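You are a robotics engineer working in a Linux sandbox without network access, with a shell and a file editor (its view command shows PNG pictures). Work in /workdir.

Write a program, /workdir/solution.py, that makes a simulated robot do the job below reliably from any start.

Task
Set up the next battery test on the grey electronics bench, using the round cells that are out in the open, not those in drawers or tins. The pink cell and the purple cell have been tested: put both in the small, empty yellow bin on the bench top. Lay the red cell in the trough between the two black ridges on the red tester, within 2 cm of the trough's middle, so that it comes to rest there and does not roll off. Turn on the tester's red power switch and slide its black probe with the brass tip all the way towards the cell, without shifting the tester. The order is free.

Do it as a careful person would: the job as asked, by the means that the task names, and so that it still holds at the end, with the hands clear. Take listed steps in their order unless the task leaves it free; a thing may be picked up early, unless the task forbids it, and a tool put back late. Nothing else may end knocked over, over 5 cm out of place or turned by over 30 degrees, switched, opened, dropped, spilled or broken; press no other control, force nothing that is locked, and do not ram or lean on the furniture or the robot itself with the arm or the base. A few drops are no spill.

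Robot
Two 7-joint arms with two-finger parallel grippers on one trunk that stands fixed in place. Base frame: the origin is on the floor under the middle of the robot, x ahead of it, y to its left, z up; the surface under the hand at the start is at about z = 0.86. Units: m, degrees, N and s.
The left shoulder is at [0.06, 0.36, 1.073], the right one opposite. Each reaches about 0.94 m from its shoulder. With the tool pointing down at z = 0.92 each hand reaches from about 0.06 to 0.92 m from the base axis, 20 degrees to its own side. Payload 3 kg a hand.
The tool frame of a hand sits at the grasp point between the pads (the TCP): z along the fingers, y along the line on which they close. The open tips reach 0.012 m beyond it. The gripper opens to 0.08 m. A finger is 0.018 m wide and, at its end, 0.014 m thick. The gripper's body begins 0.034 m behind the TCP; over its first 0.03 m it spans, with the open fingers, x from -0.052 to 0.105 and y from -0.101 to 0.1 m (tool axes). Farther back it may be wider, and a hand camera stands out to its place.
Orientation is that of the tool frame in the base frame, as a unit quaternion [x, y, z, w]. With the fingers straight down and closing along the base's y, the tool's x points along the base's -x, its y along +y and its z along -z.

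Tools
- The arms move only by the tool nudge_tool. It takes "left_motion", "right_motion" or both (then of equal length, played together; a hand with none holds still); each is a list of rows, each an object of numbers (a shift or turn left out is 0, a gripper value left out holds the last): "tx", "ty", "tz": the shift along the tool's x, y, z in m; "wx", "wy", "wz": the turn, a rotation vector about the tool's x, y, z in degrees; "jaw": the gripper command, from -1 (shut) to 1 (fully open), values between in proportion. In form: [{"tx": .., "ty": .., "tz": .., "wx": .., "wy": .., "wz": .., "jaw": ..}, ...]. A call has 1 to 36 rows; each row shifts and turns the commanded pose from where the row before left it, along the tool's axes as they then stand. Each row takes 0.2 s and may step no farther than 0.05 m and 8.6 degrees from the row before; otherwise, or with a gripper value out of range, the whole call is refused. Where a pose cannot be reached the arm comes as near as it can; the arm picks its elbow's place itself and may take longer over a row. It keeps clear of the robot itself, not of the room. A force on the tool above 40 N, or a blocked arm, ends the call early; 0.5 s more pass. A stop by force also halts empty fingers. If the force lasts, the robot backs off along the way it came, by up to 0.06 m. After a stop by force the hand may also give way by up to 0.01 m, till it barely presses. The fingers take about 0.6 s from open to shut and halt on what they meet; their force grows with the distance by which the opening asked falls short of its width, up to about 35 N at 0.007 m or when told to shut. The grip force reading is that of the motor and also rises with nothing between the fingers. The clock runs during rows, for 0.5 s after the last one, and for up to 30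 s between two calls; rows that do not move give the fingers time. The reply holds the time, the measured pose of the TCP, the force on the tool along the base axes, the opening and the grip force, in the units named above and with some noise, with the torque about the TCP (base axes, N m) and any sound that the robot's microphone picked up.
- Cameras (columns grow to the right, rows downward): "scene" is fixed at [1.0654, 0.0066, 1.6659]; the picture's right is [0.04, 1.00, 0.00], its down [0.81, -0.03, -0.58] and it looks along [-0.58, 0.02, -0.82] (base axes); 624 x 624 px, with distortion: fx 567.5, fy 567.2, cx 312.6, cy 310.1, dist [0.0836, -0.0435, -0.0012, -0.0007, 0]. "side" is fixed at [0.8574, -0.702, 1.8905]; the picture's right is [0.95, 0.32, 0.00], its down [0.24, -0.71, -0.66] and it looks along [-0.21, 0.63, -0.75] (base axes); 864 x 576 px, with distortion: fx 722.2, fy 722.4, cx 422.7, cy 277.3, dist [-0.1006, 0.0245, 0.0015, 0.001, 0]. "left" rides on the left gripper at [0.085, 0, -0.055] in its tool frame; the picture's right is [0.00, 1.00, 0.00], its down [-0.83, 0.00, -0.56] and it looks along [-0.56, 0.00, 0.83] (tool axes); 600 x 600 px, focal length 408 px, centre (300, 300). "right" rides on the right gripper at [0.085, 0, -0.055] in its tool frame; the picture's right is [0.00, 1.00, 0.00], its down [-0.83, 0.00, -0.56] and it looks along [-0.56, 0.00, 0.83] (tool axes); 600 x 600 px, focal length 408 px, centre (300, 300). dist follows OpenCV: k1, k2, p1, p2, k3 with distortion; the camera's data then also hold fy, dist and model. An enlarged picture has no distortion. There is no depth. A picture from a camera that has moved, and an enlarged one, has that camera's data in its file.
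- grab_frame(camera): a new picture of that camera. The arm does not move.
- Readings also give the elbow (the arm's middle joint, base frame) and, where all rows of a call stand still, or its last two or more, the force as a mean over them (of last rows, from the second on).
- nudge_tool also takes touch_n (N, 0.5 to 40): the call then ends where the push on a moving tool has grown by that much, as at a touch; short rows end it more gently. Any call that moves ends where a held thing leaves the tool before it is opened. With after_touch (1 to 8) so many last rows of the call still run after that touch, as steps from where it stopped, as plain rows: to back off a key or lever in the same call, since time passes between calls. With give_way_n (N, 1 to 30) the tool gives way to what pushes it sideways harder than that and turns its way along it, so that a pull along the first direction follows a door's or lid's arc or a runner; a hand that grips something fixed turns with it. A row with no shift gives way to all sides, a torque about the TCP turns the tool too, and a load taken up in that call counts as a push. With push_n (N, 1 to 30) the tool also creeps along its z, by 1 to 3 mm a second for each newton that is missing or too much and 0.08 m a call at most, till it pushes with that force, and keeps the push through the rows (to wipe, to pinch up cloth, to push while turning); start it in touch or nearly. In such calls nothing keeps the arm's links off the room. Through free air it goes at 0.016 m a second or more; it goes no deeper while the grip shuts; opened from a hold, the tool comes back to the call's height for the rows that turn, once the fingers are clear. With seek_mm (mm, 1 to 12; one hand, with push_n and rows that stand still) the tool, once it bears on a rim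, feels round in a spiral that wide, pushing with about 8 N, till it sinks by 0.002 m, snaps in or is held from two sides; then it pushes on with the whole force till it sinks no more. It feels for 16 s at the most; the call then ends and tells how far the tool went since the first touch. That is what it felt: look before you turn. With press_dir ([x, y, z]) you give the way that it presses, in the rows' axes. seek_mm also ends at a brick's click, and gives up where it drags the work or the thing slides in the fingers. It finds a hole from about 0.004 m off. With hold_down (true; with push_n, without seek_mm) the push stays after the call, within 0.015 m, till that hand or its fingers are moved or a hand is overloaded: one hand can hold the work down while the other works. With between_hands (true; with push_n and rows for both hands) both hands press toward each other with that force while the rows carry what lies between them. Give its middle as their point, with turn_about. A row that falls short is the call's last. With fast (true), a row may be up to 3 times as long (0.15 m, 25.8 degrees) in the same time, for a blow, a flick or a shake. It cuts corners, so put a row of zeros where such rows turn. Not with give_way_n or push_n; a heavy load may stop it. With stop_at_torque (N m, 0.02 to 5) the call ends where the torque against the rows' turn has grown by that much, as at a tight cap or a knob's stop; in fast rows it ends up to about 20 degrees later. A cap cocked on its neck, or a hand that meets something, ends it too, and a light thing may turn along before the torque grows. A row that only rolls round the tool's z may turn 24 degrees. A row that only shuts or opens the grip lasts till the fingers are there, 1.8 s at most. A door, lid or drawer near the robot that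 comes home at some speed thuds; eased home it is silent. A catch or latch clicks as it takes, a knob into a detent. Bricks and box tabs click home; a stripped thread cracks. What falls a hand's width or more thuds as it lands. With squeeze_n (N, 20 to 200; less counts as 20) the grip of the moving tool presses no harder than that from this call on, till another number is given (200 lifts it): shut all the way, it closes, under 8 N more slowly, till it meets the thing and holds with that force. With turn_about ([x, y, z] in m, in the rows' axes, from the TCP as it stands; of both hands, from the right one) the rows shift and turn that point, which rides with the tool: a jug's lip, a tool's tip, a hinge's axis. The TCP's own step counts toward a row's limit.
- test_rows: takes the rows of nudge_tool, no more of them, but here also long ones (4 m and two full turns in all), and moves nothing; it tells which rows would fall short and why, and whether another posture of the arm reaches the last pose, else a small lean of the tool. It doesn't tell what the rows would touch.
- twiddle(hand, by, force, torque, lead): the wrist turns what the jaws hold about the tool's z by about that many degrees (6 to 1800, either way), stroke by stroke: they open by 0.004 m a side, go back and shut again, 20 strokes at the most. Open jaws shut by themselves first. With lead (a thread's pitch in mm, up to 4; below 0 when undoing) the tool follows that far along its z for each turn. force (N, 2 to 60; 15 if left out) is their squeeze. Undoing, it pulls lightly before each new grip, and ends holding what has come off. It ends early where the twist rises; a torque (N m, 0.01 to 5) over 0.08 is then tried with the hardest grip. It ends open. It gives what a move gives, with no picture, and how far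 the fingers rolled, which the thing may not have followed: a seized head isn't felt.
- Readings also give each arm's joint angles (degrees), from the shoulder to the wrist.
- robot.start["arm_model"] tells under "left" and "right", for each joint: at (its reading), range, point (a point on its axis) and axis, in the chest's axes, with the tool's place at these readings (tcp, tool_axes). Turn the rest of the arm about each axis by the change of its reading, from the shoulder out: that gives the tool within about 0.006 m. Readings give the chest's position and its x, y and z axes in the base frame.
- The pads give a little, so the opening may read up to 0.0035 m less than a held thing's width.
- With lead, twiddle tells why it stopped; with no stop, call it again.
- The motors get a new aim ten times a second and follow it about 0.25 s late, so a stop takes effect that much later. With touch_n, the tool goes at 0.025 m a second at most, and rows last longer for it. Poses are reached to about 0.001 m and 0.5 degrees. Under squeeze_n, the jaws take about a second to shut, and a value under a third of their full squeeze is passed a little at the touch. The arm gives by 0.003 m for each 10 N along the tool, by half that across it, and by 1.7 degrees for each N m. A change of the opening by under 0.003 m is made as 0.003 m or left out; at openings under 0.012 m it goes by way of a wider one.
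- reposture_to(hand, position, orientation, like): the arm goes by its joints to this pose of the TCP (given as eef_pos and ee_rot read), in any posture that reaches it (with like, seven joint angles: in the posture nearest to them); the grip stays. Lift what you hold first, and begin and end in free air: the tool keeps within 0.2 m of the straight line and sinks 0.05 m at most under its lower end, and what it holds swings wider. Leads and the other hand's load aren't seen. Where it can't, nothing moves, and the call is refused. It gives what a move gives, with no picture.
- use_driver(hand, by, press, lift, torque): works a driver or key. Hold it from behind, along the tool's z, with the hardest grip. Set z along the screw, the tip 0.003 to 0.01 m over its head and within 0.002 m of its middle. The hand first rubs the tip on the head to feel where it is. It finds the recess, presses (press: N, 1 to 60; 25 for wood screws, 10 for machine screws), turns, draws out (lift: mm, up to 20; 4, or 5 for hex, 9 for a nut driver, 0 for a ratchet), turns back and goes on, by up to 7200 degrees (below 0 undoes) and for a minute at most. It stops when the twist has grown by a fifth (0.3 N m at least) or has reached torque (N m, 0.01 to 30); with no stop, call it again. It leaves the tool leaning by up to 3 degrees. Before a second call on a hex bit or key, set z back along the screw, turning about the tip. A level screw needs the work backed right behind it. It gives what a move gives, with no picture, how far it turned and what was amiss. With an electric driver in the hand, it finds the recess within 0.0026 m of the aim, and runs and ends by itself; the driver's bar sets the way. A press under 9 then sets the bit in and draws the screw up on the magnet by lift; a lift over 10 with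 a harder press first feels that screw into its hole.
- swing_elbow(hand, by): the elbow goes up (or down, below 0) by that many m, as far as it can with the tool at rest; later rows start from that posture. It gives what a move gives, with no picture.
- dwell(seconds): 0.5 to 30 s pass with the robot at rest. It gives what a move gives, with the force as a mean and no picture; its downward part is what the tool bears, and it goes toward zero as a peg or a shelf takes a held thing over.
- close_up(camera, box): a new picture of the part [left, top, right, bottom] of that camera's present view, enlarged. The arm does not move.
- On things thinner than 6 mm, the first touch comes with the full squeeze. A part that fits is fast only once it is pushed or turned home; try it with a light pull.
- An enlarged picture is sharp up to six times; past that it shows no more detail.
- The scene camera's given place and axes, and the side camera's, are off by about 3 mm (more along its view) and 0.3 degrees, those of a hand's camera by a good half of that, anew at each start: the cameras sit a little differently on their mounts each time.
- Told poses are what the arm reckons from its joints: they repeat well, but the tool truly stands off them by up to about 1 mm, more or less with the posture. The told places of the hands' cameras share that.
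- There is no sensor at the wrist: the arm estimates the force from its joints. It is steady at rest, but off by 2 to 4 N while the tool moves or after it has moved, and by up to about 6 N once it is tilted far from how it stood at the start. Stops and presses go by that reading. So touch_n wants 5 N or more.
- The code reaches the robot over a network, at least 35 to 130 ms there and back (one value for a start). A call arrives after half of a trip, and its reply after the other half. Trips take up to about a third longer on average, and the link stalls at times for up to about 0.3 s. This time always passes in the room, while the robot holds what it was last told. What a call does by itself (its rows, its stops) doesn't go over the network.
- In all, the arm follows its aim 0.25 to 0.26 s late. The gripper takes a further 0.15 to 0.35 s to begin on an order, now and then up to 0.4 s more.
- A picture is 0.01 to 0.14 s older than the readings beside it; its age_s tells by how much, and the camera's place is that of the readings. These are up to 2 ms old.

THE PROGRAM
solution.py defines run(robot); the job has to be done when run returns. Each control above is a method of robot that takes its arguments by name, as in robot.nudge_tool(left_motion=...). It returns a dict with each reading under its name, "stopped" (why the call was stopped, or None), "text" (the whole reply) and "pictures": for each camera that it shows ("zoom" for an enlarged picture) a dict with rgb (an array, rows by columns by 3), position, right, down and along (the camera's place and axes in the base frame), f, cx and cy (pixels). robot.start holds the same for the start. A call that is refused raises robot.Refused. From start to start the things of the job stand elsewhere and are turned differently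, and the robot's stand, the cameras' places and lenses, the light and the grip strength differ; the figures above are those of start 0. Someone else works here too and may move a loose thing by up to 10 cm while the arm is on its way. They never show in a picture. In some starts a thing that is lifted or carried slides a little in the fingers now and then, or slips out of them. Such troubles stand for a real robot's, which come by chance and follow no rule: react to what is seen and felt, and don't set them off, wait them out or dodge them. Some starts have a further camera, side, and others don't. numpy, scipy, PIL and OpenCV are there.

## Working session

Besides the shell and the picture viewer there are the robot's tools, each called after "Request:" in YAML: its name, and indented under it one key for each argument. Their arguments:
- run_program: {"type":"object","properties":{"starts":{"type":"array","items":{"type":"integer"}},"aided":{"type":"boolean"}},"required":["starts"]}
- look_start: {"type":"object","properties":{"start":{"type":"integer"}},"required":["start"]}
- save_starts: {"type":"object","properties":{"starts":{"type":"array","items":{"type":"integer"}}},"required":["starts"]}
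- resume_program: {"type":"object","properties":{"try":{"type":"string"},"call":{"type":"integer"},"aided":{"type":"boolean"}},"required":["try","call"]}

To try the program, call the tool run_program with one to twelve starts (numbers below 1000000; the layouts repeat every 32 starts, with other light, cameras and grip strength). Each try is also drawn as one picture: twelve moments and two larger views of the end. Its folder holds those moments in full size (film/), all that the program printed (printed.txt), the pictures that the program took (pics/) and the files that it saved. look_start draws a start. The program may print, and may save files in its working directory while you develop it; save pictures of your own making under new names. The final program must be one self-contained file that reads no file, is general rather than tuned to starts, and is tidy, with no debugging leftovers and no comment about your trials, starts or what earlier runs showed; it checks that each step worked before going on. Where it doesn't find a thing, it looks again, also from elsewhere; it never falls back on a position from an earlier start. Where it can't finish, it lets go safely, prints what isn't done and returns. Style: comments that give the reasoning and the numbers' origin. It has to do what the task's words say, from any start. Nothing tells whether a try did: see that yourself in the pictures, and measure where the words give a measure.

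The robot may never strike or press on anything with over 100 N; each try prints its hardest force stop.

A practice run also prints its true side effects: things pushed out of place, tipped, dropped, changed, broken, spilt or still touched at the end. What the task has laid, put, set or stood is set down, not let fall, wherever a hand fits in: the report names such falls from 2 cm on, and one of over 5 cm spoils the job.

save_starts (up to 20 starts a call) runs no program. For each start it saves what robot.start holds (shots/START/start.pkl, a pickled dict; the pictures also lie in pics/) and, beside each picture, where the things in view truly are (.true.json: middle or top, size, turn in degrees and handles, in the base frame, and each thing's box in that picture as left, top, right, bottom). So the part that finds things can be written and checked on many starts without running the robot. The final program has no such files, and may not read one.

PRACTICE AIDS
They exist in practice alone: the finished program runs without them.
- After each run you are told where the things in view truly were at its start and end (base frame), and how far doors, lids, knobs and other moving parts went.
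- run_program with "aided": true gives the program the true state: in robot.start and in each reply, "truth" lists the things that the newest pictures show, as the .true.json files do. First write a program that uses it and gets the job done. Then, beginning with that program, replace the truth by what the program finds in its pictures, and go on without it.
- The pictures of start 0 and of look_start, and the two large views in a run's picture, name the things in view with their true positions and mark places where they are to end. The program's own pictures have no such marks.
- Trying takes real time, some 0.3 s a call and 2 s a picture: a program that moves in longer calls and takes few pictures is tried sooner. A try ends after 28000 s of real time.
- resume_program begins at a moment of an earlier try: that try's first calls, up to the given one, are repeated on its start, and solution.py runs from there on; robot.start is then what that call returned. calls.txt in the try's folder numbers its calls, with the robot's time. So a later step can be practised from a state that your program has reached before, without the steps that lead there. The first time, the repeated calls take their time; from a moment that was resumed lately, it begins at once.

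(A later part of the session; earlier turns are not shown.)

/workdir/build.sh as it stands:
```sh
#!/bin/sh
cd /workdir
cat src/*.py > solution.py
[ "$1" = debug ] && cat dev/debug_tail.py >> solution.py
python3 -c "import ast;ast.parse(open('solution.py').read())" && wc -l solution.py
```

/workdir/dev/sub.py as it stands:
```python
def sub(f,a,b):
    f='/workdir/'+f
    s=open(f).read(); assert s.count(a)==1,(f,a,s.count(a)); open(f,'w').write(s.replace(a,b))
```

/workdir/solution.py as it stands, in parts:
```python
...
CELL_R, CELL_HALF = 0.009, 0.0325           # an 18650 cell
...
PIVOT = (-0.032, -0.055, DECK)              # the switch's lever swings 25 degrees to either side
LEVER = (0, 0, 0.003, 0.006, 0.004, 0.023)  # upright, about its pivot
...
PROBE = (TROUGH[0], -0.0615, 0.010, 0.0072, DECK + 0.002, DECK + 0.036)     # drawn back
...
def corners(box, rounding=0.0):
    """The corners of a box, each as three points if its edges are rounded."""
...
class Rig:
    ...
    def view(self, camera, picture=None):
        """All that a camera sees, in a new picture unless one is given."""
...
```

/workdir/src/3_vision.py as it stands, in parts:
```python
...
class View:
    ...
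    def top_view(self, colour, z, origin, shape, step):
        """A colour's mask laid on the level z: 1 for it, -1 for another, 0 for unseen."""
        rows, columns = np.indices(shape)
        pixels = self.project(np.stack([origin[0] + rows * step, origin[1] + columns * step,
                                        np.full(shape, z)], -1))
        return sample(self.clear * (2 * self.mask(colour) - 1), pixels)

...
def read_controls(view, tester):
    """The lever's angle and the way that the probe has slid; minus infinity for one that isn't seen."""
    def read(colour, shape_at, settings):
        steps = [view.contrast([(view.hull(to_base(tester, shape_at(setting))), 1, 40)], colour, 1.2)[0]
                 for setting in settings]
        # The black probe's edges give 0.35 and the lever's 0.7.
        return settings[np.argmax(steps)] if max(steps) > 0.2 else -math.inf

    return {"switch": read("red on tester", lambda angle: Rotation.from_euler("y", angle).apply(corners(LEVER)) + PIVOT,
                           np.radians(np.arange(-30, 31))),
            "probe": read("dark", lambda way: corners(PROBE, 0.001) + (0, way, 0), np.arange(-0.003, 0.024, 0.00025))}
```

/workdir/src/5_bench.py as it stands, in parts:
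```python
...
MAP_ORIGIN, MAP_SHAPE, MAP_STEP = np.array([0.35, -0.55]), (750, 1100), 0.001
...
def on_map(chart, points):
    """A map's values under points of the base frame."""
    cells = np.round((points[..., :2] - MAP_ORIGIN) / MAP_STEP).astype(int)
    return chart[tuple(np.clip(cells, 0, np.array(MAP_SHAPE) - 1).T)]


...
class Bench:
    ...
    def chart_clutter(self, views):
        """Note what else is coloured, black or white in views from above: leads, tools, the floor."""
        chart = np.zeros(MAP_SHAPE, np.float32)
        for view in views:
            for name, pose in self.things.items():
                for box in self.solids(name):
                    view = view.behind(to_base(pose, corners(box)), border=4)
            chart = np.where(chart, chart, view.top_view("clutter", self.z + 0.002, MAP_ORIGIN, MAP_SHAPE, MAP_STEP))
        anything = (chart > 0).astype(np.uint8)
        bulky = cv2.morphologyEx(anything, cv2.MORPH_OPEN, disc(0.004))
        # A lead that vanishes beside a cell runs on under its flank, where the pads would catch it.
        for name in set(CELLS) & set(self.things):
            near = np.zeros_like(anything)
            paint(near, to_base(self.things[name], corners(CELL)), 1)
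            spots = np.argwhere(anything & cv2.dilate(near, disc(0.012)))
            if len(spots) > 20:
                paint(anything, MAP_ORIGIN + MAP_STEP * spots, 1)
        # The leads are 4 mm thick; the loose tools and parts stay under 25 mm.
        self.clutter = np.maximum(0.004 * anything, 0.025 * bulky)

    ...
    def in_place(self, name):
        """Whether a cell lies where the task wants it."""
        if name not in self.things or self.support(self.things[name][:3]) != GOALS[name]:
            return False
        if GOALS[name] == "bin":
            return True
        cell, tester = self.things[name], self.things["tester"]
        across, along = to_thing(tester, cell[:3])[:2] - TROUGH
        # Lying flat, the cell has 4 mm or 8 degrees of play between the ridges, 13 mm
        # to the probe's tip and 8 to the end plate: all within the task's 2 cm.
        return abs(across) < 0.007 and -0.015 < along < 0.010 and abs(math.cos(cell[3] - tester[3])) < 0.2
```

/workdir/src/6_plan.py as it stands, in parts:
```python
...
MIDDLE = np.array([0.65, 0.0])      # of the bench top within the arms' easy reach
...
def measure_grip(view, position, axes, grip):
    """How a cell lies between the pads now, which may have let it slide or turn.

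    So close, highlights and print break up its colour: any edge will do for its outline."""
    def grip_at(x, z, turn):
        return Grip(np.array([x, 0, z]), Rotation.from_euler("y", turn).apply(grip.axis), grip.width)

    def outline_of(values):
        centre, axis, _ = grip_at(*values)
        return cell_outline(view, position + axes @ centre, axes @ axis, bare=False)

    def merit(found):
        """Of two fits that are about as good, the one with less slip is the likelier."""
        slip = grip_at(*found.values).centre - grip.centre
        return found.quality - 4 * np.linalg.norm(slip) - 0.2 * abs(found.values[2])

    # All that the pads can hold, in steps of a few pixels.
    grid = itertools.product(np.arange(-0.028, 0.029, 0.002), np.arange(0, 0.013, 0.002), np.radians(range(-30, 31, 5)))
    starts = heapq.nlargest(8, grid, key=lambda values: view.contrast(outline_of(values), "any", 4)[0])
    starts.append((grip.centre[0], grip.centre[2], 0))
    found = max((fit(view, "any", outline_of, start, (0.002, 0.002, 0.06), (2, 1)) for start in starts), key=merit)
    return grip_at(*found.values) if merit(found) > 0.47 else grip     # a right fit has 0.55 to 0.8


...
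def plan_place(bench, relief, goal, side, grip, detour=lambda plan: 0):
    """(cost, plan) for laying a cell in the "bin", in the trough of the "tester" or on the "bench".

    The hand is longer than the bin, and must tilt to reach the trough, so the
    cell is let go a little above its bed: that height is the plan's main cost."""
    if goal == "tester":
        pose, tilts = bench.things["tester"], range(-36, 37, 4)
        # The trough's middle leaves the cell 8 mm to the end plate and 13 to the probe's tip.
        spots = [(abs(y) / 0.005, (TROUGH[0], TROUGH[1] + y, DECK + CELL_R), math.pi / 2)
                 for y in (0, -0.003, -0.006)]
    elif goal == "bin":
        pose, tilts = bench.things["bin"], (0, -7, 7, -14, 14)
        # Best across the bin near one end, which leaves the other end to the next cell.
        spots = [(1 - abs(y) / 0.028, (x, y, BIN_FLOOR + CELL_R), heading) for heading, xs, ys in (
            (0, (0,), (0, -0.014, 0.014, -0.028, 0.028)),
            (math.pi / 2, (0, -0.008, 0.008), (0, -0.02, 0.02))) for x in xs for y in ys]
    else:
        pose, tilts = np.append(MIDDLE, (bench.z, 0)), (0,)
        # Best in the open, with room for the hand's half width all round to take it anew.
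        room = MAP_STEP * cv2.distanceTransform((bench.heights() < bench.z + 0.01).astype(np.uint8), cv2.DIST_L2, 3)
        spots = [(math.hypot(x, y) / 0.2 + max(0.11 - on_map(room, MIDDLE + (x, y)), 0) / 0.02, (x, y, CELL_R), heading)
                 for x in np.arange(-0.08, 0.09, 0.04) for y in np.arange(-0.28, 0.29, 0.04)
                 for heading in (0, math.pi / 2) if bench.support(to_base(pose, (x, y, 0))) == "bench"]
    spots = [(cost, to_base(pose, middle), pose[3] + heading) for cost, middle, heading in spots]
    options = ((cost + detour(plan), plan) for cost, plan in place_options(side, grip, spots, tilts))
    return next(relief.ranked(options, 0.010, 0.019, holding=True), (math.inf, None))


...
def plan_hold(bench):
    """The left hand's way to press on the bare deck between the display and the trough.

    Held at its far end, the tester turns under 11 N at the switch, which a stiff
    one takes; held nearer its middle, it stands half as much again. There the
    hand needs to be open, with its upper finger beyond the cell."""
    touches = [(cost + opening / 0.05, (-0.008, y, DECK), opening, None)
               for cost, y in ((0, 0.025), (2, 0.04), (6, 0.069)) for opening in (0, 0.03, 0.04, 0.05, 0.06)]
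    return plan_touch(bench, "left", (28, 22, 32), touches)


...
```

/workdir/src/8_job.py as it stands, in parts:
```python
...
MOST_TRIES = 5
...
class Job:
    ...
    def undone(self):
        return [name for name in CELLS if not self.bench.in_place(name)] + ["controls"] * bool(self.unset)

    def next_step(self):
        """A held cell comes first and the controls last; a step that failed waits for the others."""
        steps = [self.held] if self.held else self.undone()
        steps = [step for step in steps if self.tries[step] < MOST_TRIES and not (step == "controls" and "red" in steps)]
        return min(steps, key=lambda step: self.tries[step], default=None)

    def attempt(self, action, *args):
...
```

```bash
cd /workdir && python3 - <<'EOF'
exec(open('dev/sub.py').read())
sub('src/5_bench.py','''        # Lying flat, the cell has 4 mm or 8 degrees of play between the ridges, 13 mm
        # to the probe's tip and 8 to the end plate: all within the task's 2 cm.
        return abs(across) < 0.007 and -0.015 < along < 0.010 and abs(math.cos(cell[3] - tester[3])) < 0.2''',
'''        # Lying flat, the cell has 4 mm or 8 degrees of play between the ridges, 13 mm to the
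        # probe's tip and 8 to the end plate. With 3 mm for the sight, that is within the task's 2 cm.
        return abs(across) < 0.007 and -0.016 < along < 0.011 and abs(math.cos(cell[3] - tester[3])) < 0.2''')
sub('src/3_vision.py','''    return {"switch": read("red on tester", lambda angle: Rotation.from_euler("y", angle).apply(corners(LEVER)) + PIVOT,
                           np.radians(np.arange(-30, 31))),
            "probe": read("dark", lambda way: corners(PROBE, 0.001) + (0, way, 0), np.arange(-0.003, 0.024, 0.00025))}''',
'''    def lever_at(angle):
        return Rotation.from_euler("y", angle).apply(corners(LEVER)) + PIVOT

    def probe_at(way):
        return corners(PROBE, 0.001) + (0, way, 0)

    return {"switch": read("red on tester", lever_at, np.radians(np.arange(-30, 31))),
            "probe": read("dark", probe_at, np.arange(-0.003, 0.024, 0.00025))}''')
sub('src/6_plan.py','''    grid = itertools.product(np.arange(-0.028, 0.029, 0.002), np.arange(0, 0.013, 0.002), np.radians(range(-30, 31, 5)))
''','''    grid = itertools.product(np.arange(-0.028, 0.029, 0.002), np.arange(0, 0.013, 0.002),
                             np.radians(range(-30, 31, 5)))
''')
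sub('src/6_plan.py','''        spots = [(math.hypot(x, y) / 0.2 + max(0.11 - on_map(room, MIDDLE + (x, y)), 0) / 0.02, (x, y, CELL_R), heading)
''','''        spots = [(math.hypot(x, y) / 0.2 + max(0.11 - on_map(room, MIDDLE + (x, y)), 0) / 0.02,
                  (x, y, CELL_R), heading)
''')
sub('src/5_bench.py','''            chart = np.where(chart, chart, view.top_view("clutter", self.z + 0.002, MAP_ORIGIN, MAP_SHAPE, MAP_STEP))
''','''            seen = view.top_view("clutter", self.z + 0.002, MAP_ORIGIN, MAP_SHAPE, MAP_STEP)
            chart = np.where(chart, chart, seen)
''')
sub('src/5_bench.py','''            if len(spots) > 20:
''','''            if len(spots) > 20:     # 5 mm of lead
''')
sub('src/8_job.py','''        """A held cell comes first and the controls last; a step that failed waits for the others."""
        steps = [self.held] if self.held else self.undone()
        steps = [step for step in steps if self.tries[step] < MOST_TRIES and not (step == "controls" and "red" in steps)]
        return min(steps, key=lambda step: self.tries[step], default=None)
''','''        """A held cell comes first and the controls after the red cell; a step that failed waits for the others."""
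        steps = [self.held] if self.held else self.undone()
        ready = [step for step in steps if step != "controls" or "red" not in steps]
        return min((step for step in ready if self.tries[step] < MOST_TRIES), key=self.tries.__getitem__, default=None)
''')
sub('src/8_job.py','''        return min((step for step in ready if self.tries[step] < MOST_TRIES), key=self.tries.__getitem__, default=None)
''','''        return min((step for step in ready if self.tries[step] < MOST_TRIES),
                   key=lambda step: self.tries[step], default=None)
''')
sub('src/6_plan.py','''    Held at its far end, the tester turns under 11 N at the switch, which a stiff
    one takes; held nearer its middle, it stands half as much again. There the
    hand needs to be open, with its upper finger beyond the cell."""''','''    The nearer the tester's middle it presses, the less leverage a stiff switch has to
    turn the tester. There the hand needs to be open, with its upper finger beyond the cell."""''')
EOF
./build.sh && tail -c 200 solution.py && cp solution.py dev/final_candidate1.py
```

```text
1285 solution.py
not self.bench.in_place(name)] + self.unset
        print("Not done: " + ", ".join(undone) if undone else "The test is set up.")


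def run(robot):
    job = Job(robot)
    job.work()
    job.finish()
```

Request:
run_program:
  starts: [43,44,47,50]

```text
start 43: the program ran to its end; ended at 177 s after 86 calls; force stops 0; side effects: none; picture: runs/017_start43/film.png
truly, at the start (base frame, m): lithium cell middle [0.61, 0.116, 0.869], turned 99.0 degrees; bin top [0.592, -0.074, 0.864], turned -94.0 degrees; lithium cell middle [0.56, 0.15, 0.869], turned 180.0 degrees; lithium cell middle [0.554, 0.038, 0.869], turned -90.0 degrees; tester trough top [0.835, -0.027, 0.89], turned -90.0 degrees; cell tester power switch middle [0.773, -0.085, 0.903], turned to -0.0 degrees (shut 0.0, open 50.0); cell tester probe middle [0.835, -0.092, 0.908], slid to 0.0 (shut 0.0, open 0.02); screwdriver middle [0.632, -0.289, 0.871], turned -103.0 degrees; memory chip middle [0.514, -0.334, 0.864], turned -102.0 degrees; servo middle [0.602, -0.424, 0.874], turned -86.0 degrees; breadboard middle [0.532, -0.235, 0.864], turned -83.0 degrees; memory chip middle [0.513, -0.417, 0.864], turned -80.0 degrees; pack charger power switch middle [0.815, -0.345, 0.914], turned to -0.0 degrees (shut 0.0, open 50.0); pack charger start button middle [0.82, -0.278, 0.904], slid to -0.0 (shut 0.0, open 0.003); control knob middle [0.611, -0.482, 0.868], turned -77.0 degrees; panel jack middle [0.61, 0.3, 0.87], turned -90.0 degrees
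truly, at the end (base frame, m): lithium cell middle [0.565, -0.071, 0.873], turned 87.0 degrees; bin top [0.592, -0.074, 0.864], turned -94.0 degrees; lithium cell middle [0.619, -0.077, 0.873], turned 85.0 degrees; lithium cell middle [0.837, -0.021, 0.899], turned -90.0 degrees; tester trough top [0.835, -0.027, 0.89], turned -90.0 degrees; cell tester power switch middle [0.783, -0.085, 0.903], turned to 50.0 degrees (shut 0.0, open 50.0); cell tester probe middle [0.835, -0.073, 0.908], slid to 0.019 (shut 0.0, open 0.02); capacitor middle [0.511, -0.54, 0.875], turned -80.0 degrees; lithium cell middle [0.52, 0.48, 0.869], turned 180.0 degrees; potentiometer middle [0.513, -0.479, 0.871], turned -78.0 degrees; memory chip middle [0.513, -0.417, 0.864], turned -80.0 degrees; lithium cell middle [0.52, 0.4, 0.869], turned 180.0 degrees; block battery middle [0.52, -0.65, 0.868], turned 180.0 degrees; control knob middle [0.611, -0.482, 0.868], turned -77.0 degrees; servo middle [0.602, -0.424, 0.874], turned -86.0 degrees; fan jack middle [0.61, 0.6, 0.87], turned -90.0 degrees
truly, parts that move: cell tester power switch turns from 0 (shut) to 50 (open) degrees: -0 at the start, -0 to 50 on the way, 50 at the end; cell tester probe slides from 0 (shut) to 20 (open) mm: 0 at the start, 0 to 19.1 on the way, 19 at the end; pack charger power switch turns from 0 (shut) to 50 (open) degrees: -0 at the start, -0 to -0 on the way, -0 at the end; pack charger start button slides from 0 (shut) to 3 (open) mm: -0 at the start, -0 to -0 on the way, -0 at the end; bench power supply power switch turns from 0 (shut) to 50 (open) degrees: -0 at the start, -0 to -0 on the way, -0 at the end; pack charger current dial turns from 0 (shut) to 180 (open) degrees: 0 at the start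, 0 to 0 on the way, 0 at the end
The test is set up.

start 44: the program ran to its end; ended at 177 s after 82 calls; force stops 0; side effects: none; picture: runs/017_start44/film.png
truly, at the start (base frame, m): lithium cell middle [0.67, 0.104, 0.871], turned -74.0 degrees; bin top [0.636, -0.097, 0.864], turned 92.0 degrees; lithium cell middle [0.557, 0.107, 0.869], turned -168.0 degrees; lithium cell middle [0.556, 0.037, 0.869], turned -90.0 degrees; tester trough top [0.835, -0.027, 0.89], turned -90.0 degrees; cell tester power switch middle [0.773, -0.085, 0.903], turned to -0.0 degrees (shut 0.0, open 50.0); cell tester probe middle [0.835, -0.092, 0.908], slid to 0.0 (shut 0.0, open 0.02); breadboard middle [0.532, -0.235, 0.864], turned -83.0 degrees; memory chip middle [0.514, -0.334, 0.864], turned -102.0 degrees; screwdriver middle [0.632, -0.289, 0.871], turned -103.0 degrees; parts bin middle [0.636, -0.097, 0.89], turned 92.0 degrees; memory chip middle [0.513, -0.417, 0.864], turned -80.0 degrees; panel jack middle [0.61, 0.3, 0.87], turned -90.0 degrees; servo middle [0.602, -0.424, 0.874], turned -86.0 degrees; bench power supply power switch middle [0.787, 0.395, 0.917], turned to -0.0 degrees (shut 0.0, open 50.0); lithium cell middle [0.52, 0.4, 0.869], turned 180.0 degrees
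truly, at the end (base frame, m): lithium cell middle [0.608, -0.1, 0.873], turned -88.0 degrees; bin top [0.636, -0.097, 0.864], turned 92.0 degrees; lithium cell middle [0.664, -0.098, 0.873], turned -89.0 degrees; lithium cell middle [0.834, -0.021, 0.899], turned -89.0 degrees; tester trough top [0.835, -0.027, 0.89], turned -90.0 degrees; cell tester power switch middle [0.783, -0.085, 0.903], turned to 50.0 degrees (shut 0.0, open 50.0); cell tester probe middle [0.835, -0.073, 0.908], slid to 0.0189 (shut 0.0, open 0.02); capacitor middle [0.511, -0.54, 0.875], turned -80.0 degrees; lithium cell middle [0.52, 0.48, 0.869], turned 180.0 degrees; potentiometer middle [0.513, -0.479, 0.871], turned -78.0 degrees; memory chip middle [0.513, -0.417, 0.864], turned -80.0 degrees; lithium cell middle [0.52, 0.4, 0.869], turned 180.0 degrees; block battery middle [0.52, -0.65, 0.868], turned 180.0 degrees; control knob middle [0.611, -0.482, 0.868], turned -77.0 degrees; servo middle [0.602, -0.424, 0.874], turned -86.0 degrees; memory chip middle [0.514, -0.334, 0.864], turned -102.0 degrees
truly, parts that move: cell tester power switch turns from 0 (shut) to 50 (open) degrees: -0 at the start, -0 to 50 on the way, 50 at the end; cell tester probe slides from 0 (shut) to 20 (open) mm: 0 at the start, 0 to 19.1 on the way, 18.9 at the end; bench power supply power switch turns from 0 (shut) to 50 (open) degrees: -0 at the start, -0 to -0 on the way, -0 at the end; pack charger start button slides from 0 (shut) to 3 (open) mm: -0 at the start, -0 to -0 on the way, -0 at the end; pack charger power switch turns from 0 (shut) to 50 (open) degrees: -0 at the start, -0 to -0 on the way, -0 at the end; pack charger current dial turns from 0 (shut) to 180 (open) degrees: 0 at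 the start, 0 to 0 on the way, 0 at the end
The test is set up.

start 47: the program ran to its end; ended at 173 s after 84 calls; force stops 0; side effects: none; picture: runs/017_start47/film.png
truly, at the start (base frame, m): lithium cell middle [0.684, 0.209, 0.871], turned -124.0 degrees; bin top [0.559, -0.038, 0.864], turned -59.0 degrees; lithium cell middle [0.56, 0.2, 0.869], turned 180.0 degrees; lithium cell middle [0.563, 0.109, 0.869], turned -90.0 degrees; tester trough top [0.835, 0.023, 0.89], turned -90.0 degrees; cell tester power switch middle [0.773, -0.035, 0.903], turned to -0.0 degrees (shut 0.0, open 50.0); cell tester probe middle [0.835, -0.042, 0.908], slid to 0.0 (shut 0.0, open 0.02); panel jack middle [0.61, 0.35, 0.87], turned -90.0 degrees; lithium cell middle [0.52, 0.45, 0.869], turned 180.0 degrees; panel lead middle [0.693, 0.216, 0.863]; bench power supply power switch middle [0.787, 0.445, 0.917], turned to -0.0 degrees (shut 0.0, open 50.0); breadboard middle [0.532, -0.185, 0.864], turned -83.0 degrees; screwdriver middle [0.632, -0.239, 0.871], turned -103.0 degrees; lithium cell middle [0.52, 0.53, 0.869], turned 180.0 degrees; memory chip middle [0.514, -0.284, 0.864], turned -102.0 degrees; parts bin middle [0.559, -0.038, 0.89], turned -59.0 degrees
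truly, at the end (base frame, m): lithium cell middle [0.581, -0.021, 0.873], turned -58.0 degrees; bin top [0.559, -0.038, 0.864], turned -59.0 degrees; lithium cell middle [0.537, -0.048, 0.873], turned 125.0 degrees; lithium cell middle [0.833, 0.029, 0.899], turned -91.0 degrees; tester trough top [0.835, 0.023, 0.89], turned -90.0 degrees; cell tester power switch middle [0.783, -0.035, 0.903], turned to 50.0 degrees (shut 0.0, open 50.0); cell tester probe middle [0.835, -0.023, 0.908], slid to 0.0187 (shut 0.0, open 0.02); capacitor middle [0.511, -0.49, 0.875], turned -80.0 degrees; lithium cell middle [0.52, 0.53, 0.869], turned 180.0 degrees; lithium cell middle [0.52, 0.45, 0.869], turned 180.0 degrees; block battery middle [0.52, -0.6, 0.868], turned 180.0 degrees; potentiometer middle [0.513, -0.429, 0.871], turned -78.0 degrees; memory chip middle [0.513, -0.367, 0.864], turned -80.0 degrees; control knob middle [0.611, -0.432, 0.868], turned -77.0 degrees; servo middle [0.602, -0.374, 0.874], turned -86.0 degrees; fan jack middle [0.61, 0.65, 0.87], turned -90.0 degrees
truly, parts that move: cell tester power switch turns from 0 (shut) to 50 (open) degrees: -0 at the start, -0 to 50 on the way, 50 at the end; cell tester probe slides from 0 (shut) to 20 (open) mm: 0 at the start, 0 to 18.8 on the way, 18.7 at the end; bench power supply power switch turns from 0 (shut) to 50 (open) degrees: -0 at the start, -0 to -0 on the way, -0 at the end; pack charger start button slides from 0 (shut) to 3 (open) mm: -0 at the start, -0 to -0 on the way, -0 at the end; pack charger power switch turns from 0 (shut) to 50 (open) degrees: -0 at the start, -0 to -0 on the way, -0 at the end; pack charger current dial turns from 0 (shut) to 180 (open) degrees: 0 at the start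, 0 to 0 on the way, 0 at the end
The test is set up.

start 50: the program ran to its end; ended at 178 s after 85 calls; force stops 0; side effects: none; picture: runs/017_start50/film.png
truly, at the start (base frame, m): lithium cell middle [0.745, 0.048, 0.869], turned 116.0 degrees; bin top [0.622, -0.089, 0.864], turned -116.0 degrees; lithium cell middle [0.593, 0.145, 0.869], turned 134.0 degrees; lithium cell middle [0.61, 0.05, 0.869], turned -90.0 degrees; tester trough top [0.885, -0.027, 0.89], turned -90.0 degrees; cell tester power switch middle [0.823, -0.085, 0.903], turned to -0.0 degrees (shut 0.0, open 50.0); cell tester probe middle [0.885, -0.091, 0.908], slid to 0.0 (shut 0.0, open 0.02); memory chip middle [0.564, -0.333, 0.864], turned -102.0 degrees; breadboard middle [0.582, -0.235, 0.864], turned -83.0 degrees; panel jack middle [0.66, 0.3, 0.87], turned -90.0 degrees; memory chip middle [0.564, -0.417, 0.864], turned -80.0 degrees; screwdriver middle [0.682, -0.289, 0.871], turned -103.0 degrees; servo middle [0.653, -0.424, 0.874], turned -86.0 degrees; lithium cell middle [0.57, 0.4, 0.869], turned -180.0 degrees; panel lead middle [0.743, 0.166, 0.863]; bench power supply power switch middle [0.837, 0.395, 0.917], turned to -0.0 degrees (shut 0.0, open 50.0)
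truly, at the end (base frame, m): lithium cell middle [0.596, -0.074, 0.873], turned 64.0 degrees; bin top [0.622, -0.089, 0.864], turned -116.0 degrees; lithium cell middle [0.64, -0.098, 0.873], turned 65.0 degrees; lithium cell middle [0.883, -0.02, 0.899], turned -90.0 degrees; tester trough top [0.885, -0.027, 0.89], turned -90.0 degrees; cell tester power switch middle [0.833, -0.085, 0.903], turned to 50.0 degrees (shut 0.0, open 50.0); cell tester probe middle [0.885, -0.072, 0.908], slid to 0.019 (shut 0.0, open 0.02); capacitor middle [0.562, -0.54, 0.875], turned -80.0 degrees; potentiometer middle [0.563, -0.479, 0.871], turned -78.0 degrees; lithium cell middle [0.57, 0.48, 0.869], turned -180.0 degrees; memory chip middle [0.564, -0.417, 0.864], turned -80.0 degrees; lithium cell middle [0.57, 0.4, 0.869], turned -180.0 degrees; block battery middle [0.57, -0.65, 0.868], turned -180.0 degrees; memory chip middle [0.564, -0.333, 0.864], turned -102.0 degrees; control knob middle [0.661, -0.482, 0.868], turned -77.0 degrees; servo middle [0.653, -0.424, 0.874], turned -86.0 degrees
truly, parts that move: cell tester power switch turns from 0 (shut) to 50 (open) degrees: -0 at the start, -0 to 50 on the way, 50 at the end; cell tester probe slides from 0 (shut) to 20 (open) mm: 0 at the start, 0 to 19.1 on the way, 19 at the end; bench power supply power switch turns from 0 (shut) to 50 (open) degrees: -0 at the start, -0 to -0 on the way, -0 at the end; pack charger start button slides from 0 (shut) to 3 (open) mm: -0 at the start, -0 to -0 on the way, -0 at the end; pack charger power switch turns from 0 (shut) to 50 (open) degrees: -0 at the start, -0 to -0 on the way, -0 at the end; pack charger current dial turns from 0 (shut) to 180 (open) degrees: 0 at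 the start, 0 to 0 on the way, 0 at the end
The test is set up.
```

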